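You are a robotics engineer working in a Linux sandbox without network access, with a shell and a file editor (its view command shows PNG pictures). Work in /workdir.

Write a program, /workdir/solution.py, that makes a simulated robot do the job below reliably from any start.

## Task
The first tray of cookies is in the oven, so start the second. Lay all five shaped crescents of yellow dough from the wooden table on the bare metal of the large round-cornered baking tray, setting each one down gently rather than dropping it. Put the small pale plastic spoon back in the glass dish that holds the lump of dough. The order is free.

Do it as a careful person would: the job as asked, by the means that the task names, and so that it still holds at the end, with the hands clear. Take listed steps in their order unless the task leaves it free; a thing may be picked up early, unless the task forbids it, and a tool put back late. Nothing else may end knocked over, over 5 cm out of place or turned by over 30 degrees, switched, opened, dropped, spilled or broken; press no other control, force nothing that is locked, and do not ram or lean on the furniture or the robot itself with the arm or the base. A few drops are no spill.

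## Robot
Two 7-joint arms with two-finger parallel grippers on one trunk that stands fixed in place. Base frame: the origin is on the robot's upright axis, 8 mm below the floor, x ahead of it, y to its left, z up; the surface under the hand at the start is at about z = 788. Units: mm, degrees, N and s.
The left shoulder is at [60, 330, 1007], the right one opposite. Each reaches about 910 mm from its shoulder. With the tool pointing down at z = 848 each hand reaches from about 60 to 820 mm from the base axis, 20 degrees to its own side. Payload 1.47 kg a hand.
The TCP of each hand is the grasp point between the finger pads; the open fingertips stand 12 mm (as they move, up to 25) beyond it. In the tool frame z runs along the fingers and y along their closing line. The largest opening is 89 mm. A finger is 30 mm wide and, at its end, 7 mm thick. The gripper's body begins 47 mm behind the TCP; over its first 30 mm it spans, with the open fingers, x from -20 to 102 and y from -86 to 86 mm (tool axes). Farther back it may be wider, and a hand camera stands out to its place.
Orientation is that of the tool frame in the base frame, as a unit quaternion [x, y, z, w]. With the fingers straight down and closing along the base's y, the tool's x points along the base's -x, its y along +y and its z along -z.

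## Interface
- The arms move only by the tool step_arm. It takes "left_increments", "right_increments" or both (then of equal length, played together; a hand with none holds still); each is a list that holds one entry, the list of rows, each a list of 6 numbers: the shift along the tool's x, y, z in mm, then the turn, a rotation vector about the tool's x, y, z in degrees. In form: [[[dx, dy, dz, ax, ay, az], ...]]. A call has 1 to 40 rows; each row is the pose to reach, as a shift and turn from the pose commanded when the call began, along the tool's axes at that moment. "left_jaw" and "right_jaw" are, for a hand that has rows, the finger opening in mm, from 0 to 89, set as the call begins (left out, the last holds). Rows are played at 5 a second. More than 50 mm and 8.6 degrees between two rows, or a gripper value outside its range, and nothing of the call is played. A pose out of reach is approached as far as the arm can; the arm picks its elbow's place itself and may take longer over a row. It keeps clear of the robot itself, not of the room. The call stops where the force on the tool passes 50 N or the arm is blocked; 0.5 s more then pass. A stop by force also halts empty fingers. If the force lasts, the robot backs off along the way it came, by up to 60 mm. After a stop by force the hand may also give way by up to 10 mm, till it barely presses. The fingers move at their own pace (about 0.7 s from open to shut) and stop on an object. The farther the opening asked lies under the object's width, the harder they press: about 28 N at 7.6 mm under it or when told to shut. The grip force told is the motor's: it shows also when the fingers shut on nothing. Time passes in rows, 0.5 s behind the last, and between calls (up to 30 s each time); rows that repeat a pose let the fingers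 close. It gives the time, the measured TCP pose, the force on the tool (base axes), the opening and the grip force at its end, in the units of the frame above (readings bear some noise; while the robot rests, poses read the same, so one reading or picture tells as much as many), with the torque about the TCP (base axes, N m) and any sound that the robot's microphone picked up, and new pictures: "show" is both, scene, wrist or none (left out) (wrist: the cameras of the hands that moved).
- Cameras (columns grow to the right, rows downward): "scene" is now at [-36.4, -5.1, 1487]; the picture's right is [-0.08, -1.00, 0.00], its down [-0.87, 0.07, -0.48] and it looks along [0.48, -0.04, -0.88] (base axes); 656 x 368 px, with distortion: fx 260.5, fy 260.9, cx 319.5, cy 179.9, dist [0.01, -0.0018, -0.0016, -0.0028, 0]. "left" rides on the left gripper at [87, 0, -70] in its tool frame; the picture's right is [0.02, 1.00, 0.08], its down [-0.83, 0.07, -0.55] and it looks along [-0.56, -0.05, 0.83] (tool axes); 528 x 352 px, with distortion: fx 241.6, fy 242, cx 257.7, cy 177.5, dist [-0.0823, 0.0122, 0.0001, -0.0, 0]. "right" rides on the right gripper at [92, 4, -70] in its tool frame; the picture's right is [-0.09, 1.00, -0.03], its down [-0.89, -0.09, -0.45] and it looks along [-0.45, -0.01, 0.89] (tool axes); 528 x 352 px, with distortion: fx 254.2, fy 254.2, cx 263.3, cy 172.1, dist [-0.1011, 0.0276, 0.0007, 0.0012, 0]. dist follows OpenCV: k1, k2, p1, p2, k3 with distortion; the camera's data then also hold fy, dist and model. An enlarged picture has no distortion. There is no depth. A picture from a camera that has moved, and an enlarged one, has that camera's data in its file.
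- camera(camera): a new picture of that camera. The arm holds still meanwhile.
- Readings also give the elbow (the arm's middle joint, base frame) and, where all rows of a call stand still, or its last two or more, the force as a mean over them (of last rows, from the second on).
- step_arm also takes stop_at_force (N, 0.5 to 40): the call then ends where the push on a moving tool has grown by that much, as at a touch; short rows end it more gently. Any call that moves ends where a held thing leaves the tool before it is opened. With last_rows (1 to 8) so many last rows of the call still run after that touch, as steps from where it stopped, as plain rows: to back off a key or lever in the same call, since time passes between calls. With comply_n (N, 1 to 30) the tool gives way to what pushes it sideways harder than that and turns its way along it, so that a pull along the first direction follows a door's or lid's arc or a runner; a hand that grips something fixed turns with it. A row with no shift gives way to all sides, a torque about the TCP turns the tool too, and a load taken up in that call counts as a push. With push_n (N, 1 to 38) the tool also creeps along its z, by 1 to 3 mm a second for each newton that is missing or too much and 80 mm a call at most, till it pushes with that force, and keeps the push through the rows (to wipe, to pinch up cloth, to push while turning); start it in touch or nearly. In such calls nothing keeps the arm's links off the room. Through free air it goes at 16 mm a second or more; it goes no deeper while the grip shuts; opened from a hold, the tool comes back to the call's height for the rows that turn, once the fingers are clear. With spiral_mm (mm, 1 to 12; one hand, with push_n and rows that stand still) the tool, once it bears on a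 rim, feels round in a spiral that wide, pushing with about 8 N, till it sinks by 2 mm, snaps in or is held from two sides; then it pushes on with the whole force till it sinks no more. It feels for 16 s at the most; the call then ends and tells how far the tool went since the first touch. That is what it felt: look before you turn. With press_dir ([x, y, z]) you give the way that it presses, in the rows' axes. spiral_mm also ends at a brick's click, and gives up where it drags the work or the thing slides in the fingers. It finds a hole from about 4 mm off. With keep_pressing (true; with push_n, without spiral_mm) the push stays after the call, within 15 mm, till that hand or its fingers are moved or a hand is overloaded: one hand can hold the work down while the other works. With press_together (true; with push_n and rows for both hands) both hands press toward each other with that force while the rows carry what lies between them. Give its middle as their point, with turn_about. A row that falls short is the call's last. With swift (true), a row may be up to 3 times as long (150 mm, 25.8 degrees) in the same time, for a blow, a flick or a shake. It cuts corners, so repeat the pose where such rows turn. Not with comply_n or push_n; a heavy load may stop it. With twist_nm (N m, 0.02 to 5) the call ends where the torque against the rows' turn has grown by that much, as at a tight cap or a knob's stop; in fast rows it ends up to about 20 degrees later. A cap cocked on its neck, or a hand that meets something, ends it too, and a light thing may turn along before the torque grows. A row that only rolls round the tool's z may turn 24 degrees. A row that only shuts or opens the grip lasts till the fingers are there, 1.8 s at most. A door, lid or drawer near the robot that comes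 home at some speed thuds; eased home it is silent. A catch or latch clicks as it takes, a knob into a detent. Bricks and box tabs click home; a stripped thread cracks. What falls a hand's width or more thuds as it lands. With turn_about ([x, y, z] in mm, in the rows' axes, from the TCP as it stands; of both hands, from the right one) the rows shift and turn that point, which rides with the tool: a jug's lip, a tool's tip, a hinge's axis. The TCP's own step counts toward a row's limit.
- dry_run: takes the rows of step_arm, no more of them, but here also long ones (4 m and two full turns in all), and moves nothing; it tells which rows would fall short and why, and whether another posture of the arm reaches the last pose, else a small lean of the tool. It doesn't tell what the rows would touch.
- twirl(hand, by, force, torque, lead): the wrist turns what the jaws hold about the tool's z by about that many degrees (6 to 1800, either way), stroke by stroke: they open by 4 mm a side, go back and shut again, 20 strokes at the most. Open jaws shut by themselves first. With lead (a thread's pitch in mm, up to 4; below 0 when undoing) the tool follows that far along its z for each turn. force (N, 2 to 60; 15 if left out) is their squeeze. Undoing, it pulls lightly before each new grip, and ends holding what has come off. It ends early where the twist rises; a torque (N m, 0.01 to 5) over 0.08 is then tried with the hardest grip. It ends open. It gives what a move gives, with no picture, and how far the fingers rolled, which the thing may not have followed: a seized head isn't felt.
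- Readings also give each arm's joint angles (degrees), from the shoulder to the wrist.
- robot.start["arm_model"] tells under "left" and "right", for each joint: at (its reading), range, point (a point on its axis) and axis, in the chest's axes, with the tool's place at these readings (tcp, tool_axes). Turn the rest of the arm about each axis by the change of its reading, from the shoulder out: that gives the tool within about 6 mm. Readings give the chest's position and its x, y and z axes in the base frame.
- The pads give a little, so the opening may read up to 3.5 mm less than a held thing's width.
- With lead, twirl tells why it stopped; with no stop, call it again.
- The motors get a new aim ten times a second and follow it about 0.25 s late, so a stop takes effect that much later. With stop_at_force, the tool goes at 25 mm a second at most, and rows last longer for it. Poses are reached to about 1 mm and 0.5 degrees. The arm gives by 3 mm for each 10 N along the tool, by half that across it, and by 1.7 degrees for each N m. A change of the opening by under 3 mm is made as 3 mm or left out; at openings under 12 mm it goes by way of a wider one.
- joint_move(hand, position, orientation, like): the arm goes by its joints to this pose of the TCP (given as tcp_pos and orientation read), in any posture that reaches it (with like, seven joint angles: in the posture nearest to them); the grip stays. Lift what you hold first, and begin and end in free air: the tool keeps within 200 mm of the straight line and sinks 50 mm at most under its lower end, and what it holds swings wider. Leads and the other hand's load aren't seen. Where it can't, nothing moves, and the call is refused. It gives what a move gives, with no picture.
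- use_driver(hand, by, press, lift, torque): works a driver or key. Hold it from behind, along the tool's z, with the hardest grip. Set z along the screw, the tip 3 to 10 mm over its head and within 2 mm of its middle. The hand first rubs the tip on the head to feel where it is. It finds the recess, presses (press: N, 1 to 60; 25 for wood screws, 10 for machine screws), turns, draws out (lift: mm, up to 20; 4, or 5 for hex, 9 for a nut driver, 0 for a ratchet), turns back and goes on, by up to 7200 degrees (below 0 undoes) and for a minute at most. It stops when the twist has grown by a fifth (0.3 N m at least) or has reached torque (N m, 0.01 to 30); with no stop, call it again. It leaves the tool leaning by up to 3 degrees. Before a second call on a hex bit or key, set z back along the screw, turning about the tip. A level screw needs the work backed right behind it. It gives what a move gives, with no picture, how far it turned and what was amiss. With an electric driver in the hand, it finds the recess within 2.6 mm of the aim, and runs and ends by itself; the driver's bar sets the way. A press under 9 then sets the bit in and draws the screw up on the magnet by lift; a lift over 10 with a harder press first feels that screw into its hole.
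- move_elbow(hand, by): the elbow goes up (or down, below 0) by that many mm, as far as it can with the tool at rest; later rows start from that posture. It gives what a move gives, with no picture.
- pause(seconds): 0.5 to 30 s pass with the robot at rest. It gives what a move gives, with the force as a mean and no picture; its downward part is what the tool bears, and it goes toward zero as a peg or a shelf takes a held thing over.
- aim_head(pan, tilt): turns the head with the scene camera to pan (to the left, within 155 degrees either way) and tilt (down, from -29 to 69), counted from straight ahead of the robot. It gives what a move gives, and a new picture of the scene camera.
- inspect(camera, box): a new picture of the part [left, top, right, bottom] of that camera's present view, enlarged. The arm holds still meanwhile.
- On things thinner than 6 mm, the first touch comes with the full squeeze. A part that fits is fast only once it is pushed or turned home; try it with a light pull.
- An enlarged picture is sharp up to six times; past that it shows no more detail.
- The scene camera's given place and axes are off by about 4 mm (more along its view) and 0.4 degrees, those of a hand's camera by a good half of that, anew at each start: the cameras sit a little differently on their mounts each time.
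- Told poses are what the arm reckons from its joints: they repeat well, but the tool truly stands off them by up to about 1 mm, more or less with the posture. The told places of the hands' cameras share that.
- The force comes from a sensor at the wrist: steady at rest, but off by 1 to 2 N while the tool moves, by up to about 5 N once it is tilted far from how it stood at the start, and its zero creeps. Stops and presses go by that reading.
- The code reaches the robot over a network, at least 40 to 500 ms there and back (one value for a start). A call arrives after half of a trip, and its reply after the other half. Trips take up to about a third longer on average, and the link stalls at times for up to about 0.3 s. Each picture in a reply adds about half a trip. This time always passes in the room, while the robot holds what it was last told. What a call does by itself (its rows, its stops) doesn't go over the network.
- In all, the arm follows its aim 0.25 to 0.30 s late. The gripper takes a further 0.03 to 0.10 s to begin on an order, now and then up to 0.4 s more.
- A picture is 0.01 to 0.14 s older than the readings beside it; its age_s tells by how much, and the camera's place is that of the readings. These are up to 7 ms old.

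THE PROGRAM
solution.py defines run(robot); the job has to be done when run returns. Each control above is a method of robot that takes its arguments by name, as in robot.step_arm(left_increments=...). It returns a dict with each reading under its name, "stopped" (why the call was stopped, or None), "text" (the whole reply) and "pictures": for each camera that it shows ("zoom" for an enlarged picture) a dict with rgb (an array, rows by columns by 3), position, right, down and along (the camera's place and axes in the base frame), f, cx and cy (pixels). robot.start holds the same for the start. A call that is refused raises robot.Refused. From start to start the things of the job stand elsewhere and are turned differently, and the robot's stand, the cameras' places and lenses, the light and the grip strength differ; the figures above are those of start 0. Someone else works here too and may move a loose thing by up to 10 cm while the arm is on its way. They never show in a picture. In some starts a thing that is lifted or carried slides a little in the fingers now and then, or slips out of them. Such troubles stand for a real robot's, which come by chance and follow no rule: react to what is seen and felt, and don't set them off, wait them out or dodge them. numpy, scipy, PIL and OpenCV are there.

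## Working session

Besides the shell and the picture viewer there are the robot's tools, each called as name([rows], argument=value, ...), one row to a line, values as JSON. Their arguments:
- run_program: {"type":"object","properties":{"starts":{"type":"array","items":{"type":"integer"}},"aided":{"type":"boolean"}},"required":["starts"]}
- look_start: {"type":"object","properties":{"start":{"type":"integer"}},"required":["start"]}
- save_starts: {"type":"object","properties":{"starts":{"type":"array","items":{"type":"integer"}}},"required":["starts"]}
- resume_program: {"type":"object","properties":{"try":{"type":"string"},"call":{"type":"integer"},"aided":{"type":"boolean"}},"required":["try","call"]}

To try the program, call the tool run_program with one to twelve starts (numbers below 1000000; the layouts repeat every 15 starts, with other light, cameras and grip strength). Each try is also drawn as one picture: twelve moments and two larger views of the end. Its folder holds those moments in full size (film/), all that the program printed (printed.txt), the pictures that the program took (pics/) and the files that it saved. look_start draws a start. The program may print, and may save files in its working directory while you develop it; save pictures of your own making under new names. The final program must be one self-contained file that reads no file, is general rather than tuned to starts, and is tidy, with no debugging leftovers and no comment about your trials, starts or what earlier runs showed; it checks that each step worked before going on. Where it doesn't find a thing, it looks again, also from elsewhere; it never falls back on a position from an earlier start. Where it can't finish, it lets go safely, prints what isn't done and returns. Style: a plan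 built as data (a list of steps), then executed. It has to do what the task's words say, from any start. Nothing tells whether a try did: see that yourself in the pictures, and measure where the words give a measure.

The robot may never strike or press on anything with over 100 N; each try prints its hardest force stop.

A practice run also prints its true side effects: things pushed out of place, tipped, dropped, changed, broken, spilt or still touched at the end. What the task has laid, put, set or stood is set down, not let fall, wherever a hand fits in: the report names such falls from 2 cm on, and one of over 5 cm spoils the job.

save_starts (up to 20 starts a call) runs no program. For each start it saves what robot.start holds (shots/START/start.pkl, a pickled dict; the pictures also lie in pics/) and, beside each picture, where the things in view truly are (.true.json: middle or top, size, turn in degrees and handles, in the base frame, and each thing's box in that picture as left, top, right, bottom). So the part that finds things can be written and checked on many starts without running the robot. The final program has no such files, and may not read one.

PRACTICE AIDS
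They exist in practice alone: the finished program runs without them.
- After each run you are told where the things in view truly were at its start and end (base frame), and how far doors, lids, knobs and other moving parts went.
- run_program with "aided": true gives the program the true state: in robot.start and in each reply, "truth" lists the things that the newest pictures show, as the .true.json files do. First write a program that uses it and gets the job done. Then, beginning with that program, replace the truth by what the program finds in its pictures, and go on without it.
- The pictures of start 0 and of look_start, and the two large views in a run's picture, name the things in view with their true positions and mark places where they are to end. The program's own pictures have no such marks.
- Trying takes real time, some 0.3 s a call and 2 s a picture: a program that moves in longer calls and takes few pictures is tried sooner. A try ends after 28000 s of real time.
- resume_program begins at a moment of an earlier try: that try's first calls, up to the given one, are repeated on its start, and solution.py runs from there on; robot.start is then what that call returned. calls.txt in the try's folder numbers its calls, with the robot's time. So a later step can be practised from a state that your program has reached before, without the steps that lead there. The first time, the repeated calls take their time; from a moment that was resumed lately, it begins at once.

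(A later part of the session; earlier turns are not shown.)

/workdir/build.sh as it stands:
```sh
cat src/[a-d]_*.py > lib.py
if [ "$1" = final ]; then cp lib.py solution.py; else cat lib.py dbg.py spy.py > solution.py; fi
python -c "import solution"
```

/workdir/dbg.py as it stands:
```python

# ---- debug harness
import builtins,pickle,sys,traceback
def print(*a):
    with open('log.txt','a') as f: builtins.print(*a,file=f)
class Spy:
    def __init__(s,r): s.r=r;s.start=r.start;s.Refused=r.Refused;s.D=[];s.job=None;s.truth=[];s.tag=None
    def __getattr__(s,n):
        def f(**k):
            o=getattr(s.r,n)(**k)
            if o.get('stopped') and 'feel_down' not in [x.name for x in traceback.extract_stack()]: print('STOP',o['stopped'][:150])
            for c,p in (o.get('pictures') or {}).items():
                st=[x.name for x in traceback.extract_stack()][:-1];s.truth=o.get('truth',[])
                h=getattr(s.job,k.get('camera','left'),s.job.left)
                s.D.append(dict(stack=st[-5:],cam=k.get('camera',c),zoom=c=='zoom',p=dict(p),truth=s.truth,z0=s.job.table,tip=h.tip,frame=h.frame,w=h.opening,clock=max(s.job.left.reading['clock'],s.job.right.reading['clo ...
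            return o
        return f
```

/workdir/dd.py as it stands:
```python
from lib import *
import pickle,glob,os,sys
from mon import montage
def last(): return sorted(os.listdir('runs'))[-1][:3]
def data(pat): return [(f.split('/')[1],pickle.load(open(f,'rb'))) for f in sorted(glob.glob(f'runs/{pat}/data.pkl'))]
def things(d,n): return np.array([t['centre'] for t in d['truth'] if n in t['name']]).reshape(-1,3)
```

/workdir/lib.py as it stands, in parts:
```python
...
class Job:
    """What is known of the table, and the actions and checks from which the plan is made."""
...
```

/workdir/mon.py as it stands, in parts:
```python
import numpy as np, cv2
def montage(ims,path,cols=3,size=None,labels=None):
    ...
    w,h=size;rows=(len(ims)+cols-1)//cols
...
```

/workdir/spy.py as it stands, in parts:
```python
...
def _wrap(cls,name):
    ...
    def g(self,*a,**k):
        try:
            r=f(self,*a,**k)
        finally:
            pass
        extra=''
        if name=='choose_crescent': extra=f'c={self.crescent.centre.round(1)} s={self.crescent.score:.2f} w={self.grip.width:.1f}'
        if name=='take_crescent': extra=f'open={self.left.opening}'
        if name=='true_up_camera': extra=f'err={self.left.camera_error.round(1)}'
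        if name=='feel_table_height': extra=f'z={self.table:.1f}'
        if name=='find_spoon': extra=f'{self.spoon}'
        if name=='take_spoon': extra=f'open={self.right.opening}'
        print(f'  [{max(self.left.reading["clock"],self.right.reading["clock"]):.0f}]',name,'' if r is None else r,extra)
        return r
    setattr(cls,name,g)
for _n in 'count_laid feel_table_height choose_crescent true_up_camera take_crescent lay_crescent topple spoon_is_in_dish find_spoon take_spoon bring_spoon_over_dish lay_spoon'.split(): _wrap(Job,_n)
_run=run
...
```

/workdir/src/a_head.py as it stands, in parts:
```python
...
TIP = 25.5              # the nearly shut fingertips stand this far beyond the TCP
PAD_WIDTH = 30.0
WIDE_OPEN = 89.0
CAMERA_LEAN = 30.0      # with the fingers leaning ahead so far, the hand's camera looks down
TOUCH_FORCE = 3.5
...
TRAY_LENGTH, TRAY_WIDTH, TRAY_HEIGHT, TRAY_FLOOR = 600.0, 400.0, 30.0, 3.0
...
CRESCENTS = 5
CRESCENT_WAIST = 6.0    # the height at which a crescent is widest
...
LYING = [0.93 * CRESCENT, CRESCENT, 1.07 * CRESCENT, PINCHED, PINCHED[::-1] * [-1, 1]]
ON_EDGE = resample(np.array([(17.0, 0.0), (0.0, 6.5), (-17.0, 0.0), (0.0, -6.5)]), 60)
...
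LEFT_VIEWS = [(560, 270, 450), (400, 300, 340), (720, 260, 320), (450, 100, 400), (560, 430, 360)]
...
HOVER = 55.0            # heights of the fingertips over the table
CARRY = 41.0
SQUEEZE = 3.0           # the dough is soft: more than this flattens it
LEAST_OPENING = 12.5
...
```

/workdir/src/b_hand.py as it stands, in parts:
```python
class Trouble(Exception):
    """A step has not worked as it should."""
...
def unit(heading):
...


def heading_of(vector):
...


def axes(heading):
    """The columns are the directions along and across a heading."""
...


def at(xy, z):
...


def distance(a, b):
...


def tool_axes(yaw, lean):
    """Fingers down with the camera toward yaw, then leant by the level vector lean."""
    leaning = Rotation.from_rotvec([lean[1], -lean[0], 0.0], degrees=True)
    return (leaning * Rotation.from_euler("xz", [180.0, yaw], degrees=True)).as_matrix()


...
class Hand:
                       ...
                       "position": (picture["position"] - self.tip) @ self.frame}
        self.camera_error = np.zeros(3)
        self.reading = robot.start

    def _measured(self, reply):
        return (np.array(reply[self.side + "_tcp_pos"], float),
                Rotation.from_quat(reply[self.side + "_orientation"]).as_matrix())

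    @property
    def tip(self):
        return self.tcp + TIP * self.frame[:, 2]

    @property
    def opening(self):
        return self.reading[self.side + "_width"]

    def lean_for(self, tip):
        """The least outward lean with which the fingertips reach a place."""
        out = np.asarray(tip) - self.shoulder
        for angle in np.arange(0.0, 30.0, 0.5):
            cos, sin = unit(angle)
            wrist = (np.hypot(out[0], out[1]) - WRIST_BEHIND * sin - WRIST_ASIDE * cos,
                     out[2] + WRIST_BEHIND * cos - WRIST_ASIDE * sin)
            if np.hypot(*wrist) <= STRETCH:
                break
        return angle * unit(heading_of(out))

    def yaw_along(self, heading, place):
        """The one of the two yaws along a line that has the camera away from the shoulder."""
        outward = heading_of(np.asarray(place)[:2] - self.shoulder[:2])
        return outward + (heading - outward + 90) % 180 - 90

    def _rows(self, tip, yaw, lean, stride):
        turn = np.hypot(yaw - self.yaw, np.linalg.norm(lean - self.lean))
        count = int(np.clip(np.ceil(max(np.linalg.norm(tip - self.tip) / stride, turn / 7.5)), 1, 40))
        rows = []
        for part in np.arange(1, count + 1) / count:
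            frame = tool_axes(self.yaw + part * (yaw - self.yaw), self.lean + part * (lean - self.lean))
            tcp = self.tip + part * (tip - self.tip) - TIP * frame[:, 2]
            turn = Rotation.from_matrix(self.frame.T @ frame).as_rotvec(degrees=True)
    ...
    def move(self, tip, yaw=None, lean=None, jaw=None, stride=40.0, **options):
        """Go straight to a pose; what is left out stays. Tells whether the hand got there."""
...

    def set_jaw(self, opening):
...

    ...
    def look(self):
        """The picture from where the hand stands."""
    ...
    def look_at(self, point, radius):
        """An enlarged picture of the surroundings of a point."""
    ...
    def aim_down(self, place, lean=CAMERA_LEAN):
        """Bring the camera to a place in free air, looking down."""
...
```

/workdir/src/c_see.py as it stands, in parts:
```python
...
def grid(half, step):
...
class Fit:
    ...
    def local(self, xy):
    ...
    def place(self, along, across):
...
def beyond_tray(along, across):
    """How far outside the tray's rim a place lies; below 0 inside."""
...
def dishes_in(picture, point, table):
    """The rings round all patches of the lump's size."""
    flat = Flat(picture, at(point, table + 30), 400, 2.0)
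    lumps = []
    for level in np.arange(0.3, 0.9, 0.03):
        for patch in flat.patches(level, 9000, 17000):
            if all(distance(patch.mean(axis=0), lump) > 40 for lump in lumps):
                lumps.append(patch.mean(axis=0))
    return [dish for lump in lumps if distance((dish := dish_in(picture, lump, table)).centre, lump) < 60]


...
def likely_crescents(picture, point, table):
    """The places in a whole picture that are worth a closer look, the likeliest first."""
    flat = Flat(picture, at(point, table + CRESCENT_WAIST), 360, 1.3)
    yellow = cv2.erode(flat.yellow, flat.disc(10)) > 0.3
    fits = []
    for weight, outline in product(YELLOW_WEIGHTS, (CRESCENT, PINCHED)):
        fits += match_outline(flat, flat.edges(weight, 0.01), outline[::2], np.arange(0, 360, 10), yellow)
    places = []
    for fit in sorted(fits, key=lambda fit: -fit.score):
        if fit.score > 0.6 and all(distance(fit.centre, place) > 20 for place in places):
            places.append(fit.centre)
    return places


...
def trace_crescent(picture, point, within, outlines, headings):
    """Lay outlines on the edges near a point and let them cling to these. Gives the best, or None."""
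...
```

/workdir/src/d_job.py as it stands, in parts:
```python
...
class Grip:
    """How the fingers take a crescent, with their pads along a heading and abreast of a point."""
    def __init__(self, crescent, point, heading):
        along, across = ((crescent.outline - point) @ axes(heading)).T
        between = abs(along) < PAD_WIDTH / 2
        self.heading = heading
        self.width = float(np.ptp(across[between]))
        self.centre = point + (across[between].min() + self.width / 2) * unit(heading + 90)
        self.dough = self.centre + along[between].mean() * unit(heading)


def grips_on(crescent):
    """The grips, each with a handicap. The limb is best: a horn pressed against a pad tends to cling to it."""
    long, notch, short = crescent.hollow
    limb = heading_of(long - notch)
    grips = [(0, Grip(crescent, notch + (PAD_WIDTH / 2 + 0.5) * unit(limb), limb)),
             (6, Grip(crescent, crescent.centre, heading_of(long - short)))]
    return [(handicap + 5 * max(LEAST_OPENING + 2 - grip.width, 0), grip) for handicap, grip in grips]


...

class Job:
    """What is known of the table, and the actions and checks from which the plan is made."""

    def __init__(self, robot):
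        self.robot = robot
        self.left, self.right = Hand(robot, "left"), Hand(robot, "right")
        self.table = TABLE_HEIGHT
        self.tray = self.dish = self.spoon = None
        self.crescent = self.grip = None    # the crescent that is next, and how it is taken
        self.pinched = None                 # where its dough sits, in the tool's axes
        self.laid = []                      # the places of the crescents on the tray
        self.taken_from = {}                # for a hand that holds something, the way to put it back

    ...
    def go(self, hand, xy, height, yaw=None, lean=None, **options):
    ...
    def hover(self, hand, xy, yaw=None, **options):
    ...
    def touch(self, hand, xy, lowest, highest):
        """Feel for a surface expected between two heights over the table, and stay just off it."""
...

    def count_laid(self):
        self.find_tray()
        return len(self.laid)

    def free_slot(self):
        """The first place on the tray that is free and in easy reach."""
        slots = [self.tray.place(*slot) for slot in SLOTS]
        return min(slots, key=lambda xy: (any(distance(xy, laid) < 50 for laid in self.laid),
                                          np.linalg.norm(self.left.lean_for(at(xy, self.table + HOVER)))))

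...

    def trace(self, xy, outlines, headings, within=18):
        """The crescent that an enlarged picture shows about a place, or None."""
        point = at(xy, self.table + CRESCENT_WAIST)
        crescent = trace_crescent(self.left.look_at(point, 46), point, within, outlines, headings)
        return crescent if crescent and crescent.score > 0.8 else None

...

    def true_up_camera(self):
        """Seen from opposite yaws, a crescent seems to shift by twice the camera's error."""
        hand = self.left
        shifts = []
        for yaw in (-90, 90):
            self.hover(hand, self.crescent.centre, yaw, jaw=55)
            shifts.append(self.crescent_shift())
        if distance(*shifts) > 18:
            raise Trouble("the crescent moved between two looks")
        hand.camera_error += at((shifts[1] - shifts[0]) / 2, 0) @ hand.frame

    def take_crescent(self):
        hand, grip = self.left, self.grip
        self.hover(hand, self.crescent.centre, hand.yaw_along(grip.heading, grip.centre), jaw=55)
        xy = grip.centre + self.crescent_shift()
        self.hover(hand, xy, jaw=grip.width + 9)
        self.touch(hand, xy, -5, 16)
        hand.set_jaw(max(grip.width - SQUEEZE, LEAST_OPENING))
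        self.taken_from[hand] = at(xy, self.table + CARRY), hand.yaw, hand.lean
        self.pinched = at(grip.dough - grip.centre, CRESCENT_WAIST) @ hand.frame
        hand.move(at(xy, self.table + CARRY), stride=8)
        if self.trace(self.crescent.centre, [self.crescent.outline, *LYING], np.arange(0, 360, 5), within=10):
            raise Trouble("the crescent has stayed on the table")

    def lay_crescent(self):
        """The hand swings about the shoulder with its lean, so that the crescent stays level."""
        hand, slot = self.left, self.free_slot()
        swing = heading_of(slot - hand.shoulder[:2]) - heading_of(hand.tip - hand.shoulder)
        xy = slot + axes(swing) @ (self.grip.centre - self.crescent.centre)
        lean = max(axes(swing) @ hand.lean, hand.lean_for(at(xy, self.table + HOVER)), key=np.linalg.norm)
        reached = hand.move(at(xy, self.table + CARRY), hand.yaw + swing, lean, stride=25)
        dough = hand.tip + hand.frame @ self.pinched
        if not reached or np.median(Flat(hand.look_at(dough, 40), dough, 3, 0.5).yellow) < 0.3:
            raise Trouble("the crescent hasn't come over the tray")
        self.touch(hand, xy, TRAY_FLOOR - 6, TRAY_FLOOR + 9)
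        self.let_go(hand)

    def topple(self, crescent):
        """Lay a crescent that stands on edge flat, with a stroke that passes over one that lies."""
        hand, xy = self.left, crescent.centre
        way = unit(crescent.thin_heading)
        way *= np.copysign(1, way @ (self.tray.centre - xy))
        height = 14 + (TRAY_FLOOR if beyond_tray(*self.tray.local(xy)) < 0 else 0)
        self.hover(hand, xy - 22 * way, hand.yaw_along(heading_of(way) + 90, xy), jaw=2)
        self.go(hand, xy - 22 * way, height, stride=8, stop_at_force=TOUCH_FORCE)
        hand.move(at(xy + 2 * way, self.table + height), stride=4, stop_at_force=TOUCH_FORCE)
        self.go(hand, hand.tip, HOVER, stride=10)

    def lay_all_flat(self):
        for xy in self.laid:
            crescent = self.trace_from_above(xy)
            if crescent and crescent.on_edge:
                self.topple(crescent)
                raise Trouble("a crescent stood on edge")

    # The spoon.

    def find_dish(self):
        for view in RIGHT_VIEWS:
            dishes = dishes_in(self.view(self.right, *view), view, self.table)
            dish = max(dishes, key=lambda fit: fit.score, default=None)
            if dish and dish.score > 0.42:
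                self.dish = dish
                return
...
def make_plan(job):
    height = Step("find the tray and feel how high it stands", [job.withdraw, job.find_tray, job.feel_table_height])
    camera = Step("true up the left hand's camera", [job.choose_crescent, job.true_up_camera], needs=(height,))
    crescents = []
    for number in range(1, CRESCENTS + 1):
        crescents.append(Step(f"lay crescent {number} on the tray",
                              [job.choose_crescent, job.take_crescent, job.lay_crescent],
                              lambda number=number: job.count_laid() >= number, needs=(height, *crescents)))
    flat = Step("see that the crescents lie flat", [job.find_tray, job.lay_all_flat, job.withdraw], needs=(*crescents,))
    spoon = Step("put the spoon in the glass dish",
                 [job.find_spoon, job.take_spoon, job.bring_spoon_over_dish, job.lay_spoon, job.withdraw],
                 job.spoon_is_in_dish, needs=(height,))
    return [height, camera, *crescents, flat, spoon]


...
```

View /workdir/v/m0.png

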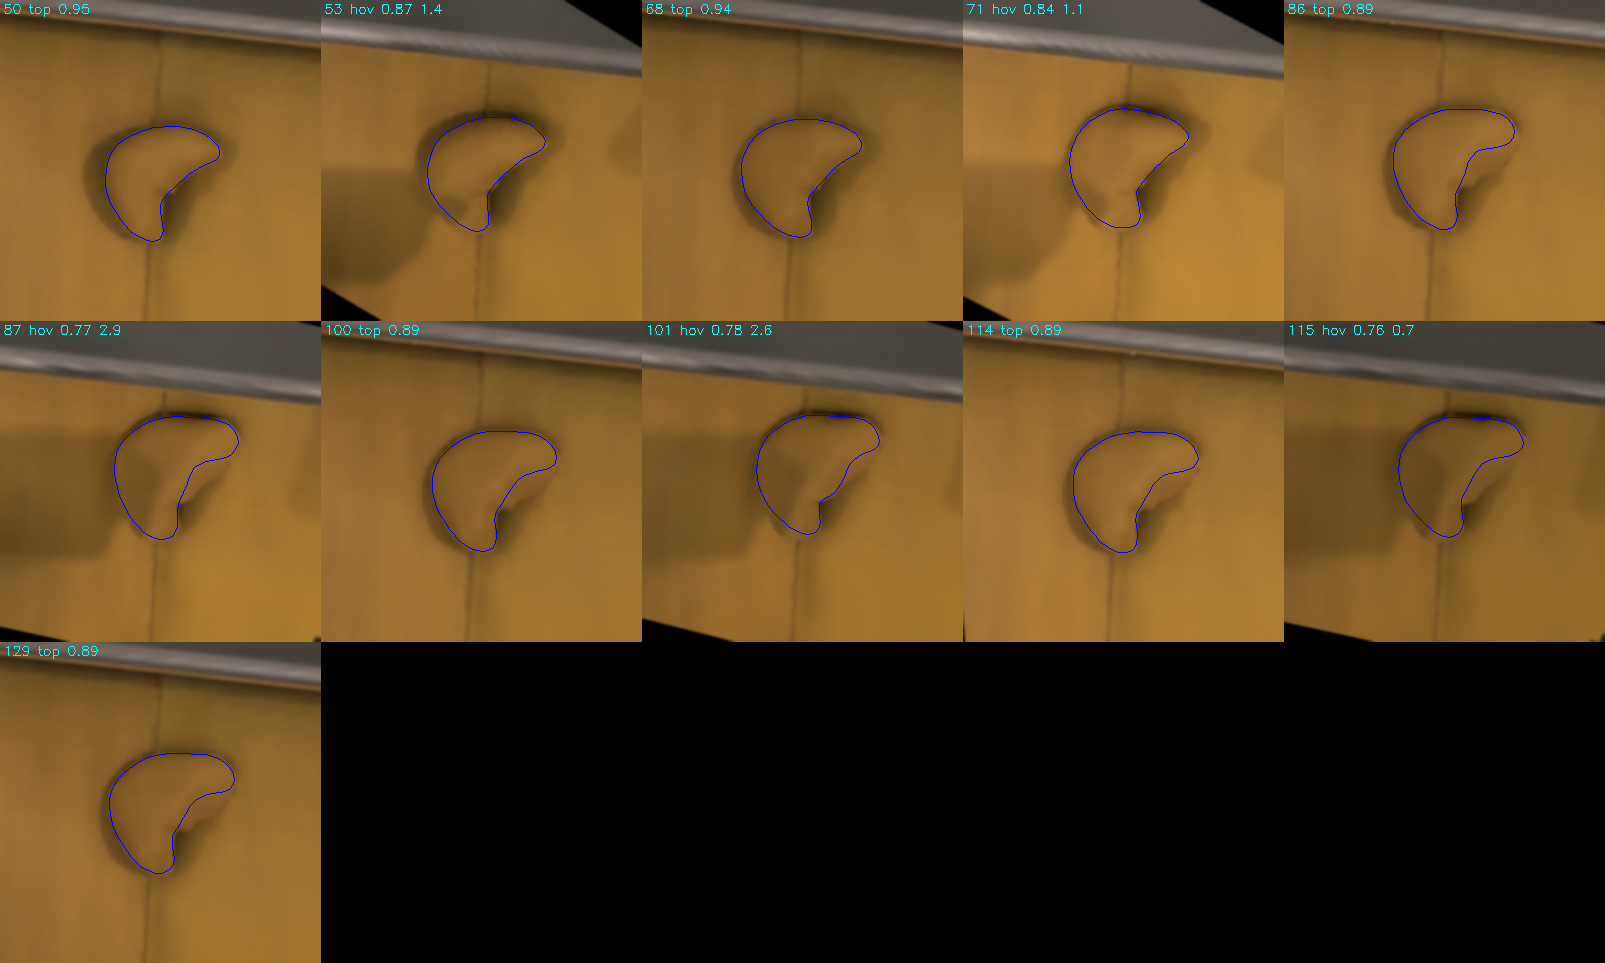

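```bash
cd /workdir && python - <<'E'
p='src/d_job.py';s=open(p).read()
def rep(a,b,new):
    global s
    s=s[:s.index(a)]+new+s[s.index(b):]
rep("def grips_on","class Job",'''    @property
    def footprint(self):
        """Places that the open fingers take up."""
        size = PAD_WIDTH, self.width + PLAY + 2 * FINGER
        return self.centre + (grid(0.5, 0.125).reshape(-1, 2) * size) @ axes(self.heading).T


def limb_grip(crescent):
    long, notch, _ = crescent.hollow
    limb = heading_of(long - notch)
    return Grip(crescent, notch + (PAD_WIDTH / 2 + 0.5) * unit(limb), limb)


def grips_on(crescent):
    """The grips, each with a handicap. The limb is best: a horn pressed against a pad tends to cling to it."""
    grips = [(0, limb_grip(crescent))]
    for turn, shift in product(range(-75, 91, 15), (-10, 0, 10)):
        heading = crescent.thin_heading + 90 + turn
        grips.append((6 + abs(turn) / 30 + abs(shift) / 10,
                      Grip(crescent, crescent.centre + shift * unit(heading), heading)))
    return [(handicap + 5 * max(LEAST_OPENING + 2 - grip.width, 0), grip) for handicap, grip in grips]


''')
s=s.replace("unit(heading)\n\n\n    @property","unit(heading)\n\n    @property")
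rep("    def trace(self","    def true_up_camera",'''    def trace(self, xy, outlines, headings=range(0, 360, 5), within=18, least=0.8):
        """The crescent that an enlarged picture shows about a place, or None."""
        point = at(xy, self.table + self.floor_at(xy) + CRESCENT_WAIST)
        crescent = trace_crescent(self.left.look_at(point, 46), point, within, outlines, headings)
        return crescent if crescent and crescent.score > least else None

    def trace_from_above(self, xy):
        lean = np.interp(distance(xy, self.left.shoulder), [350, 600], [15, CAMERA_LEAN])
        self.left.aim_down(at(xy, self.table + 340), lean)
        return self.trace(xy, [*LYING, ON_EDGE])

    def crescent_shift(self):
        """How far the chosen crescent seems to lie from where it was traced."""
        seen = self.trace(self.crescent.centre, [self.crescent.outline], range(-30, 31, 5), least=0.7)
        if seen is None or np.ptp(seen.outline - self.crescent.outline, axis=0).max() > 9:
            raise Trouble("the crescent no longer lies as it did")
        return seen.centre - self.crescent.centre

    def choose_crescent(self):
        """Find a crescent that isn't laid yet."""
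        missing = max(CRESCENTS - len(self.laid), 1)
        for view in LEFT_VIEWS:
            places = [xy for xy in likely_crescents(self.view(self.left, *view), view, self.table)
                      if not is_near(xy, self.laid, 25) and distance(xy, self.left.shoulder) < 840]
            places.sort(key=lambda xy: is_near(xy, self.bare, 15))
            for xy in places[:missing + 3]:
                self.crescent = self.trace_from_above(xy)
                if self.crescent:
                    self.neighbours = [other for other in places[:missing] if other is not xy] + self.laid
                    return
                self.bare.append(xy)
        raise Trouble("no crescent was found on the table")

''')
rep("    def take_crescent","    def lay_crescent",'''    def lack_of_room(self, grip, neighbours=()):
        """By how much the fingers come too near to the tray's rim or to other crescents."""
        gaps = [np.linalg.norm(grip.footprint - xy, axis=1).min() - 14 for xy in neighbours]
        gaps.append(abs(beyond_tray(*self.tray.local(grip.footprint).T) + 10).min() - 10)
        return max(3 - min(gaps), 0)

    def reach_round(self, grip):
        """Bring the open fingers over the crescent, by a close look. Gives their place."""
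        hand = self.left
        self.hover(hand, self.crescent.centre, hand.yaw_along(grip.heading, grip.centre), jaw=55)
        xy = grip.centre + self.crescent_shift()
        self.hover(hand, xy, jaw=grip.width + PLAY)
        return xy

    def nudge(self, cage, way, height):
        """Push the crescent a little way with the open fingers, and trace it anew."""
        hand, xy = self.left, self.reach_round(cage)
        for travel in (0, 26, 22):
            self.go(hand, xy + travel * way, self.floor_at(xy) + height, stride=5, stop_at_force=TOUCH_FORCE)
        self.go(hand, hand.tip, HOVER, stride=8)
        self.crescent = self.trace_from_above(hand.tip)
        if self.crescent is None:
            raise Trouble("the crescent isn't where it was pushed to")

    def lay_flat(self):
        """Tip over a crescent that stands on edge, with a stroke that would pass over one that lies."""
        crescent = self.crescent
        if crescent.on_edge:
            way = unit(crescent.thin_heading)
            way *= np.copysign(1, way @ (self.tray.centre - crescent.centre))
            self.nudge(Grip(crescent, crescent.centre, crescent.thin_heading + 90), way, 14)

    def draw_from_rim(self):
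        """Make room for the fingers at a crescent that lies near the tray's rim."""
        crescent = self.crescent
        if self.lack_of_room(limb_grip(crescent)):
            away = max(self.tray.heading + np.arange(0, 360, 90),
                       key=lambda heading: abs(beyond_tray(*self.tray.local(crescent.centre + unit(heading)))))
            cage = min((Grip(crescent, crescent.centre, away + turn) for turn in (90, 70, 110, 50, 130)),
                       key=lambda grip: self.lack_of_room(grip, self.neighbours))
            if self.lack_of_room(cage, self.neighbours) < 6:
                self.nudge(cage, unit(away), 2.5)

    def take_crescent(self):
        hand = self.left
        _, grip = min(grips_on(self.crescent), key=lambda pair: pair[0] + self.lack_of_room(pair[1], self.neighbours))
        xy = self.reach_round(grip)
        self.touch(hand, xy, -5, 16)
        hand.set_jaw(max(grip.width - SQUEEZE, LEAST_OPENING))
        self.taken_from[hand] = at(xy, self.table + CARRY), hand.yaw, hand.lean
        self.grip, self.pinched = grip, at(grip.dough - grip.centre, CRESCENT_WAIST) @ hand.frame
        hand.move(at(xy, self.table + CARRY), stride=8)
        if self.trace(self.crescent.centre, [self.crescent.outline, *LYING], within=10):
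            raise Trouble("the crescent has stayed on the table")

''')
rep("    def topple","    # The spoon.",'''    def lay_all_flat(self):
        for xy in self.laid:
            self.crescent = self.trace_from_above(xy)
            if self.crescent:
                self.lay_flat()

''')
s=s.replace('''    def count_laid''','''    def floor_at(self, xy):
        return TRAY_FLOOR if beyond_tray(*self.tray.local(xy[:2])) < 0 else 0.0

    def count_laid''')
s=s.replace("any(distance(xy, laid) < 50 for laid in self.laid)","is_near(xy, self.laid, 50)")
s=s.replace('''        self.taken_from = {} ''','''        self.neighbours = []                # the places of all crescents but the next
        self.bare = []                      # places where a close look showed no crescent
        self.taken_from = {} ''')
s=s.replace("[job.choose_crescent, job.take_crescent, job.lay_crescent]","[job.choose_crescent, job.lay_flat, job.draw_from_rim, job.take_crescent, job.lay_crescent]")
open(p,'w').write(s)
p='src/a_head.py';s=open(p).read()
s=s.replace("PAD_WIDTH = 30.0\n","PAD_WIDTH = 30.0\nFINGER = 10.0           # a finger's thickness a little above its tip\n")
s=s.replace("SQUEEZE = 3.0 ","PLAY = 9.0              # the fingers come down this much wider than a crescent\nSQUEEZE = 3.0 ")
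open(p,'w').write(s)
p='src/b_hand.py';s=open(p).read()
s=s.replace("def tool_axes",'''def is_near(xy, places, within):
    return any(distance(xy, place) < within for place in places)


def tool_axes''')
open(p,'w').write(s)
p='src/c_see.py';s=open(p).read()
s=s.replace("all(distance(patch.mean(axis=0), lump) > 40 for lump in lumps)","not is_near(patch.mean(axis=0), lumps, 40)")
s=s.replace("all(distance(fit.centre, place) > 20 for place in places)","not is_near(fit.centre, places, 20)")
open(p,'w').write(s)
p='spy.py';s=open(p).read()
s=s.replace(" w={self.grip.width:.1f}'","'").replace("extra=f'open={self.left.opening}'","extra=f'w={self.grip.width:.1f} open={self.left.opening} lean={np.linalg.norm(self.left.lean):.0f}'").replace("topple","nudge").replace("'count_laid ","'").replace(" lay_crescent "," ")
open(p,'w').write(s)
E
sh build.sh
```

```text
(no output)
```

run_program(starts=[15,16,17,18,19,20,21,22])

```text
start 15: the program ran to its end; ended at 1349 s after 897 calls; force stops 0; side effects: none; picture: runs/017_start15/film.png
truly, at the start (base frame, mm): dough crescent middle [520.0, 373.0, 794.0]; round-cornered baking tray middle [607.0, 5.0, 803.0], turned -84.0 degrees; dough crescent middle [541.0, 276.0, 794.0]; dough crescent middle [751.0, 257.0, 794.0]; dough crescent middle [602.0, 291.0, 794.0]; dough crescent middle [359.0, 350.0, 794.0]; plastic spoon middle [332.0, -398.0, 790.0], turned -85.0 degrees; glass dish middle [535.0, -389.0, 810.0], turned -72.0 degrees; dough bit middle [506.0, -369.0, 798.0]; dough bit middle [539.0, -362.0, 797.0]
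truly, at the end (base frame, mm): dough crescent middle [634.0, 72.0, 797.0]; round-cornered baking tray middle [607.0, 5.0, 803.0], turned -84.0 degrees; dough crescent middle [572.0, 67.0, 798.0]; dough crescent middle [750.0, 278.0, 794.0]; dough crescent middle [694.0, 79.0, 797.0]; dough crescent middle [502.0, 56.0, 797.0]; plastic spoon middle [518.0, -358.0, 804.0], turned 44.0 degrees; glass dish middle [535.0, -389.0, 810.0], turned -72.0 degrees; dough lump middle [548.0, -410.0, 808.0]; mixer speed slider middle [721.0, -648.0, 942.0], slid to 0.0 (shut 0.0, open 24.0); dough bit middle [506.0, -369.0, 798.0]; dough bit middle [539.0, -362.0, 797.0]; hand mixer middle [692.0, -652.0, 863.0], turned -83.0 degrees
truly, parts that move: mixer speed slider slides from 0 (shut) to 24 (open) mm: 0 at the start, 0 to 0 on the way, 0 at the end

start 16: the program ran to its end; ended at 338 s after 181 calls; force stops 0; side effects: none; picture: runs/017_start16/film.png
truly, at the start (base frame, mm): dough crescent middle [576.0, 409.0, 785.0]; round-cornered baking tray middle [613.0, 21.0, 794.0], turned 98.0 degrees; dough crescent middle [528.0, 388.0, 785.0]; dough crescent middle [455.0, 261.0, 785.0]; dough crescent middle [710.0, 428.0, 785.0]; dough crescent middle [472.0, 375.0, 785.0]; plastic spoon middle [416.0, -414.0, 781.0], turned -32.0 degrees; glass dish middle [748.0, -378.0, 801.0], turned 77.0 degrees
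truly, at the end (base frame, mm): dough crescent middle [445.0, 55.0, 788.0]; round-cornered baking tray middle [613.0, 21.0, 794.0], turned 98.0 degrees; dough crescent middle [707.0, 91.0, 791.0]; dough crescent middle [570.0, 77.0, 788.0]; dough crescent middle [638.0, 86.0, 788.0]; dough crescent middle [510.0, 62.0, 788.0]; plastic spoon middle [416.0, -414.0, 781.0], turned -32.0 degrees; glass dish middle [748.0, -378.0, 801.0], turned 77.0 degrees; mixer speed slider middle [731.0, -609.0, 933.0], slid to 0.0 (shut 0.0, open 24.0); hand mixer middle [703.0, -615.0, 854.0], turned -80.0 degrees; dough bit middle [731.0, -399.0, 788.0]; dough lump middle [748.0, -353.0, 799.0]; dough bit middle [763.0, -410.0, 789.0]
truly, parts that move: mixer speed slider slides from 0 (shut) to 24 (open) mm: 0 at the start, 0 to 0 on the way, 0 at the end

start 17: the program ran to its end; ended at 326 s after 206 calls; force stops 0; side effects: none; picture: runs/017_start17/film.png
truly, at the start (base frame, mm): dough crescent middle [322.0, 303.0, 791.0]; round-cornered baking tray middle [551.0, -17.0, 801.0], turned -81.0 degrees; dough crescent middle [476.0, 212.0, 791.0]; dough crescent middle [631.0, 282.0, 791.0]; dough crescent middle [719.0, 345.0, 791.0]; dough crescent middle [295.0, 243.0, 791.0]; plastic spoon middle [316.0, -455.0, 788.0], turned -91.0 degrees; glass dish middle [541.0, -422.0, 807.0], turned -80.0 degrees
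truly, at the end (base frame, mm): dough crescent middle [557.0, 53.0, 797.0]; round-cornered baking tray middle [551.0, -17.0, 801.0], turned -81.0 degrees; dough crescent middle [635.0, 59.0, 794.0]; dough crescent middle [504.0, 19.0, 794.0]; dough crescent middle [382.0, 19.0, 794.0]; dough crescent middle [445.0, 26.0, 794.0]; plastic spoon middle [522.0, -394.0, 801.0], turned 32.0 degrees; glass dish middle [541.0, -422.0, 807.0], turned -80.0 degrees; mixer speed slider middle [695.0, -664.0, 940.0], slid to 0.0 (shut 0.0, open 24.0); dough lump middle [551.0, -445.0, 805.0]; dough bit middle [515.0, -398.0, 796.0]; dough bit middle [549.0, -396.0, 795.0]; hand mixer middle [667.0, -670.0, 861.0], turned -80.0 degrees
truly, parts that move: mixer speed slider slides from 0 (shut) to 24 (open) mm: 0 at the start, 0 to 0 on the way, 0 at the end

start 18: the program ran to its end; ended at 348 s after 199 calls; force stops 0; side effects: none; picture: runs/017_start18/film.png
truly, at the start (base frame, mm): dough crescent middle [277.0, 349.0, 784.0]; round-cornered baking tray middle [558.0, -9.0, 793.0], turned 93.0 degrees; dough crescent middle [355.0, 226.0, 784.0]; dough crescent middle [708.0, 376.0, 783.0]; dough crescent middle [472.0, 358.0, 784.0]; dough crescent middle [496.0, 307.0, 784.0]; plastic spoon middle [282.0, -411.0, 780.0], turned 125.0 degrees; glass dish middle [674.0, -409.0, 800.0], turned -3.0 degrees
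truly, at the end (base frame, mm): dough crescent middle [461.0, 53.0, 787.0]; round-cornered baking tray middle [558.0, -9.0, 793.0], turned 93.0 degrees; dough crescent middle [587.0, 53.0, 786.0]; dough crescent middle [374.0, 38.0, 786.0]; dough crescent middle [521.0, 51.0, 786.0]; dough crescent middle [649.0, 53.0, 786.0]; plastic spoon middle [637.0, -419.0, 794.0], turned 110.0 degrees; glass dish middle [674.0, -409.0, 800.0], turned -3.0 degrees; mixer speed slider middle [646.0, -664.0, 932.0], slid to 0.0 (shut 0.0, open 24.0); dough bit middle [645.0, -429.0, 788.0]; dough bit middle [651.0, -395.0, 787.0]; hand mixer middle [618.0, -668.0, 853.0], turned -84.0 degrees; dough lump middle [699.0, -404.0, 798.0]
truly, parts that move: mixer speed slider slides from 0 (shut) to 24 (open) mm: 0 at the start, 0 to 0 on the way, 0 at the end

start 19: the program ran to its end; ended at 385 s after 218 calls; force stops 0; side effects: none; picture: runs/017_start19/film.png
truly, at the start (base frame, mm): dough crescent middle [536.0, 338.0, 778.0]; round-cornered baking tray middle [467.0, -20.0, 788.0], turned -84.0 degrees; dough crescent middle [659.0, 301.0, 778.0]; dough crescent middle [602.0, 314.0, 778.0]; dough crescent middle [437.0, 321.0, 778.0]; dough crescent middle [264.0, 331.0, 778.0]; plastic spoon middle [221.0, -521.0, 775.0], turned 69.0 degrees; glass dish middle [549.0, -471.0, 794.0], turned -124.0 degrees
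truly, at the end (base frame, mm): dough crescent middle [486.0, 43.0, 781.0]; round-cornered baking tray middle [467.0, -20.0, 788.0], turned -84.0 degrees; dough crescent middle [423.0, 37.0, 781.0]; dough crescent middle [367.0, 40.0, 783.0]; dough crescent middle [553.0, 52.0, 781.0]; dough crescent middle [294.0, 24.0, 781.0]; plastic spoon middle [552.0, -443.0, 786.0], turned 167.0 degrees; glass dish middle [549.0, -471.0, 794.0], turned -124.0 degrees; mixer speed slider middle [610.0, -704.0, 927.0], slid to 0.0 (shut 0.0, open 24.0); dough lump middle [540.0, -494.0, 792.0]; dough bit middle [547.0, -436.0, 783.0]; dough bit middle [573.0, -458.0, 782.0]; hand mixer middle [581.0, -706.0, 848.0], turned -88.0 degrees
truly, parts that move: mixer speed slider slides from 0 (shut) to 24 (open) mm: 0 at the start, 0 to 0 on the way, 0 at the end

start 20: the program ran to its end; ended at 331 s after 198 calls; force stops 0; side effects: none; picture: runs/017_start20/film.png
truly, at the start (base frame, mm): dough crescent middle [537.0, 269.0, 777.0]; round-cornered baking tray middle [578.0, -32.0, 787.0], turned -82.0 degrees; dough crescent middle [541.0, 327.0, 777.0]; dough crescent middle [676.0, 320.0, 777.0]; dough crescent middle [743.0, 244.0, 777.0]; dough crescent middle [296.0, 300.0, 777.0]; plastic spoon middle [345.0, -408.0, 773.0], turned 136.0 degrees; glass dish middle [599.0, -432.0, 793.0], turned -44.0 degrees
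truly, at the end (base frame, mm): dough crescent middle [602.0, 33.0, 780.0]; round-cornered baking tray middle [578.0, -32.0, 787.0], turned -82.0 degrees; dough crescent middle [666.0, 45.0, 780.0]; dough crescent middle [610.0, -32.0, 780.0]; dough crescent middle [408.0, 6.0, 780.0]; dough crescent middle [519.0, 27.0, 781.0]; plastic spoon middle [573.0, -424.0, 785.0], turned -112.0 degrees; glass dish middle [599.0, -432.0, 793.0], turned -44.0 degrees; dough bit middle [564.0, -429.0, 781.0]; dough lump middle [621.0, -445.0, 791.0]; mixer speed slider middle [713.0, -681.0, 926.0], slid to 0.0 (shut 0.0, open 24.0); dough bit middle [590.0, -407.0, 780.0]; hand mixer middle [684.0, -687.0, 847.0], turned -81.0 degrees
truly, parts that move: mixer speed slider slides from 0 (shut) to 24 (open) mm: 0 at the start, 0 to 0 on the way, 0 at the end; left mixer spindle turns from 0 (shut) to 360 (open) degrees: 0 at the start, 0 to 0 on the way, 0 at the end

start 21: the program ran to its end; ended at 356 s after 209 calls; force stops 0; side effects: none; picture: runs/017_start21/film.png
truly, at the start (base frame, mm): dough crescent middle [278.0, 282.0, 788.0]; round-cornered baking tray middle [567.0, -32.0, 797.0], turned -95.0 degrees; dough crescent middle [414.0, 237.0, 788.0]; dough crescent middle [763.0, 222.0, 788.0]; dough crescent middle [808.0, 346.0, 788.0]; dough crescent middle [347.0, 229.0, 788.0]; plastic spoon middle [413.0, -561.0, 784.0], turned 29.0 degrees; glass dish middle [658.0, -446.0, 804.0], turned -14.0 degrees; dough bit middle [638.0, -429.0, 791.0]; dough bit middle [626.0, -461.0, 792.0]; dough lump middle [683.0, -447.0, 802.0]
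truly, at the end (base frame, mm): dough crescent middle [609.0, 26.0, 791.0]; round-cornered baking tray middle [567.0, -32.0, 797.0], turned -95.0 degrees; dough crescent middle [676.0, 18.0, 791.0]; dough crescent middle [416.0, 46.0, 791.0]; dough crescent middle [501.0, 35.0, 795.0]; dough crescent middle [544.0, 30.0, 791.0]; plastic spoon middle [630.0, -451.0, 796.0], turned -82.0 degrees; glass dish middle [658.0, -446.0, 804.0], turned -14.0 degrees; mixer speed slider middle [634.0, -689.0, 936.0], slid to 0.0 (shut 0.0, open 24.0); dough bit middle [626.0, -461.0, 792.0]; dough bit middle [638.0, -429.0, 791.0]; dough lump middle [683.0, -447.0, 802.0]; hand mixer middle [605.0, -691.0, 857.0], turned -88.0 degrees
truly, parts that move: mixer speed slider slides from 0 (shut) to 24 (open) mm: 0 at the start, 0 to 0 on the way, 0 at the end

start 22: the program ran to its end; ended at 376 s after 212 calls; force stops 0; side effects: none; picture: runs/017_start22/film.png
truly, at the start (base frame, mm): dough crescent middle [680.0, 340.0, 790.0]; round-cornered baking tray middle [606.0, -12.0, 799.0], turned 97.0 degrees; dough crescent middle [749.0, 313.0, 790.0]; dough crescent middle [423.0, 295.0, 789.0]; dough crescent middle [578.0, 392.0, 790.0]; dough crescent middle [312.0, 332.0, 790.0]; plastic spoon middle [331.0, -486.0, 786.0], turned -85.0 degrees; glass dish middle [575.0, -383.0, 806.0], turned -87.0 degrees; dough bit middle [553.0, -356.0, 794.0]; dough bit middle [587.0, -358.0, 793.0]; dough lump middle [582.0, -407.0, 804.0]
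truly, at the end (base frame, mm): dough crescent middle [631.0, 50.0, 793.0]; round-cornered baking tray middle [606.0, -12.0, 799.0], turned 97.0 degrees; dough crescent middle [428.0, 30.0, 793.0]; dough crescent middle [559.0, 24.0, 792.0]; dough crescent middle [694.0, 60.0, 793.0]; dough crescent middle [501.0, 35.0, 793.0]; plastic spoon middle [563.0, -349.0, 800.0], turned 29.0 degrees; glass dish middle [575.0, -383.0, 806.0], turned -87.0 degrees; dough lump middle [582.0, -407.0, 804.0]; mixer speed slider middle [756.0, -623.0, 938.0], slid to 0.0 (shut 0.0, open 24.0); dough bit middle [553.0, -356.0, 794.0]; dough bit middle [587.0, -358.0, 793.0]; hand mixer middle [728.0, -629.0, 859.0], turned -82.0 degrees
truly, parts that move: mixer speed slider slides from 0 (shut) to 24 (open) mm: 0 at the start, 0 to 0 on the way, 0 at the end
```

```bash
cd /workdir && for s in 15 16 17 18 19 20 21 22; do echo "== $s"; grep -v -e feel_table -e choose_cr -e bring_spoon -e lay_spoon runs/017_start$s/log.txt | cut -c1-110 | head -24; done
```

```text
== 15
  [37] true_up_camera  err=[-0.2 -1.5  0. ]
STOP stopped in row 1 (left hand): the held thing left the tool; the commanded pose is now the measured one
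lay crescent 1 on the tray: the crescent has stayed on the table
  [99] take_crescent  w=17.5 open=14.4 lean=0
  [140] take_crescent  w=18.1 open=14.8 lean=0
lay crescent 3 on the tray: the crescent isn't where it was pushed to
lay crescent 3 on the tray: the crescent isn't where it was pushed to
  [218] take_crescent  w=15.4 open=12.0 lean=0
  [265] nudge  
lay crescent 4 on the tray: the crescent has stayed on the table
  [322] take_crescent  w=16.3 open=12.8 lean=0
lay crescent 5 on the tray: no crescent was found on the table
lay crescent 5 on the tray: no crescent was found on the table
lay crescent 5 on the tray: no crescent was found on the table
lay crescent 5 on the tray: no crescent was found on the table
lay crescent 5 on the tray: no crescent was found on the table
lay crescent 5 on the tray: no crescent was found on the table
  [817] spoon_is_in_dish False 
  [820] find_spoon  Fit(centre=array([ 333., -401.]), heading=97.0, score=0.9080291986465454)
  [839] take_spoon  open=11.2
  [862] spoon_is_in_dish True 
lay crescent 5 on the tray: no crescent was found on the table
lay crescent 5 on the tray: no crescent was found on the table
lay crescent 5 on the tray: no crescent was found on the table
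== 16
  [45] true_up_camera  err=[ 1.3 -1.1  0. ]
  [75] take_crescent  w=18.4 open=15.7 lean=0
  [116] take_crescent  w=17.9 open=14.9 lean=0
  [159] take_crescent  w=18.3 open=15.7 lean=0
  [209] take_crescent  w=18.0 open=14.9 lean=0
  [254] take_crescent  w=17.6 open=14.9 lean=0
  [304] nudge  
  [313] spoon_is_in_dish True 
  [331] spoon_is_in_dish True 
All done.
== 17
  [39] true_up_camera  err=[-3.  -0.6  0. ]
  [60] take_crescent  w=18.5 open=16.0 lean=0
  [94] take_crescent  w=18.4 open=15.7 lean=0
  [135] take_crescent  w=17.7 open=14.7 lean=0
  [175] take_crescent  w=18.0 open=14.7 lean=0
  [214] take_crescent  w=18.0 open=14.4 lean=0
  [259] nudge  
  [265] spoon_is_in_dish False 
  [268] find_spoon  Fit(centre=array([ 317. , -461.5]), heading=90.0, score=0.9005834460258484)
  [287] take_spoon  open=11.2
  [308] spoon_is_in_dish True 
  [321] spoon_is_in_dish True 
All done.
== 18
  [47] true_up_camera  err=[-0.9  0.5  0. ]
  [71] take_crescent  w=18.2 open=14.7 lean=0
  [111] take_crescent  w=18.0 open=14.7 lean=0
  [153] take_crescent  w=18.1 open=14.7 lean=0
  [193] take_crescent  w=18.1 open=14.7 lean=0
  [240] take_crescent  w=17.6 open=14.5 lean=0
  [279] spoon_is_in_dish False 
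  [282] find_spoon  Fit(centre=array([ 286.5, -412.5]), heading=303.0, score=0.907893180847168)
  [303] take_spoon  open=11.3
  [327] spoon_is_in_dish True 
  [343] spoon_is_in_dish True 
All done.
== 19
  [43] true_up_camera  err=[ 0.7 -1.6  0. ]
  [72] take_crescent  w=18.0 open=14.4 lean=0
  [118] take_crescent  w=18.2 open=14.9 lean=0
  [158] take_crescent  w=17.4 open=14.9 lean=0
  [199] take_crescent  w=18.1 open=14.9 lean=0
  [262] take_crescent  w=17.9 open=14.4 lean=0
  [304] nudge  
  [318] spoon_is_in_dish False 
  [321] find_spoon  Fit(centre=array([ 227.5, -516. ]), heading=248.0, score=0.8463494777679443)
  [343] take_spoon  open=10.8
  [365] spoon_is_in_dish True 
  [380] spoon_is_in_dish True 
All done.
== 20
  [44] true_up_camera  err=[-3.7 -4.  -0. ]
  [68] take_crescent  w=18.2 open=14.8 lean=0
  [109] take_crescent  w=18.1 open=14.8 lean=0
  [153] take_crescent  w=18.3 open=14.8 lean=0
  [193] take_crescent  w=18.1 open=14.8 lean=0
  [232] take_crescent  w=18.4 open=15.7 lean=0
  [270] spoon_is_in_dish True 
  [283] spoon_is_in_dish False 
  [286] find_spoon  Fit(centre=array([ 342.5, -407.5]), heading=315.0, score=0.9036964774131775)
  [304] take_spoon  open=11.3
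  [327] spoon_is_in_dish True 
All done.
== 21
  [41] true_up_camera  err=[0.4 0.9 0. ]
  [73] take_crescent  w=17.9 open=14.8 lean=0
  [118] take_crescent  w=18.0 open=14.8 lean=0
  [157] take_crescent  w=17.9 open=14.4 lean=0
  [197] take_crescent  w=18.0 open=14.8 lean=8
  [240] take_crescent  w=18.6 open=15.5 lean=0
  [282] nudge  
  [291] spoon_is_in_dish False 
  [293] find_spoon  Fit(centre=array([ 415.5, -560. ]), heading=210.0, score=0.8974631428718567)
  [314] take_spoon  open=11.2
  [338] spoon_is_in_dish True 
  [351] spoon_is_in_dish True 
All done.
== 22
  [43] true_up_camera  err=[-2.2 -2.8  0. ]
  [69] take_crescent  w=18.5 open=14.8 lean=0
  [116] take_crescent  w=18.0 open=14.8 lean=0
  [154] take_crescent  w=18.2 open=14.8 lean=0
  [197] take_crescent  w=17.7 open=14.4 lean=0
  [240] take_crescent  w=18.2 open=15.6 lean=0
  [282] spoon_is_in_dish False 
  [286] find_spoon  Fit(centre=array([ 329. , -488.5]), heading=95.0, score=0.8743193745613098)
put the spoon in the glass dish: the spoon no longer lies as it did
  [306] spoon_is_in_dish False 
  [309] find_spoon  Fit(centre=array([ 329. , -488.5]), heading=95.0, score=0.8608928918838501)
  [330] take_spoon  open=11.0
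  [355] spoon_is_in_dish True 
  [370] spoon_is_in_dish True 
All done.
```

```bash
cd /workdir && cat > t7.py <<'E'
from dd import *
ims=[];lab=[]
for s in (16,17,19,21):
    n,D=data(f'017_start{s}')[0]
    for d in D:
        if 'lay_crescent' in d['stack']: ims.append(d['p']['rgb']);lab.append(f'{s} held {d["w"]} x={d["tip"][0]:.0f}')
    k=[i for i,d in enumerate(D) if 'lay_crescent' in d['stack']][-1]
    for i in range(k,len(D)):
        if 'crescent_shift' in D[i]['stack']:
            for d in D[i-1:i+2]: ims.append(d['p']['rgb']);lab.append(f'{s} {d["stack"][-4]} x={d["p"]["position"][0]:.0f}')
montage(ims,'v/m0.png',8,size=(240,160),labels=lab)
E
python t7.py
```

```text
(no output)
```

View /workdir/v/m0.png

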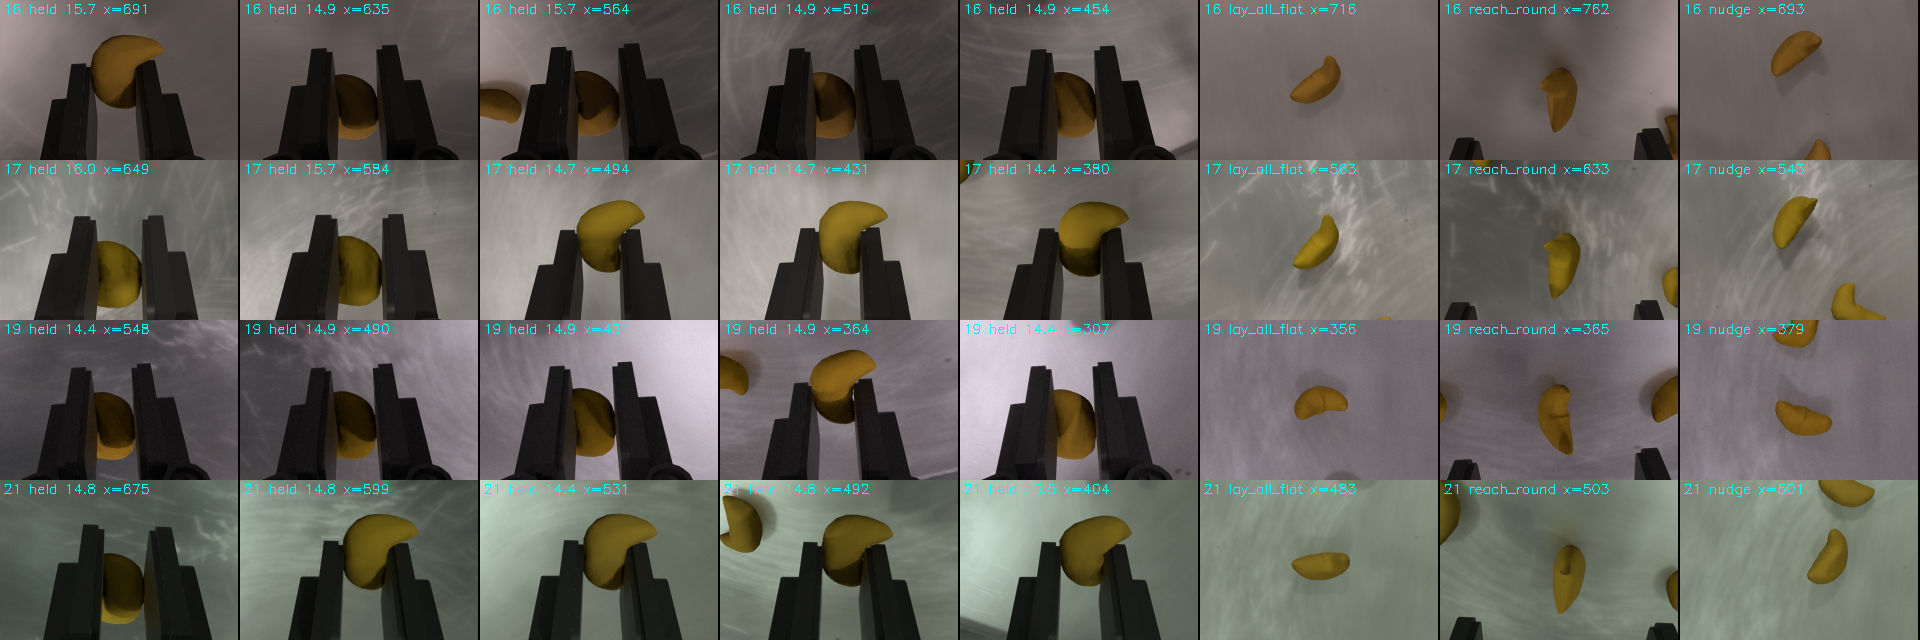

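```bash
cd /workdir && cat > ex10.py <<'E'

def _let_go(self,hand):
    R=self.robot
    def snap(t):
        R.tag=t;hand.look_at(P,34);R.tag=None
    if hand is self.left:
        P=hand.tip+hand.frame@self.pinched
        snap('down');hand.set_jaw(hand.opening+13);snap('open')
        self.taken_from.pop(hand,None)
        hand.move(hand.tip+[0,0,8],stride=5);snap('up8')
        hand.move(at(hand.tip,self.table+HOVER),stride=5);snap('up')
Job.let_go=_let_go
_plan=make_plan
def make_plan(j): return _plan(j)[:7]
E
cat lib.py dbg.py ex10.py spy.py > solution.py
```

```text
(no output)
```

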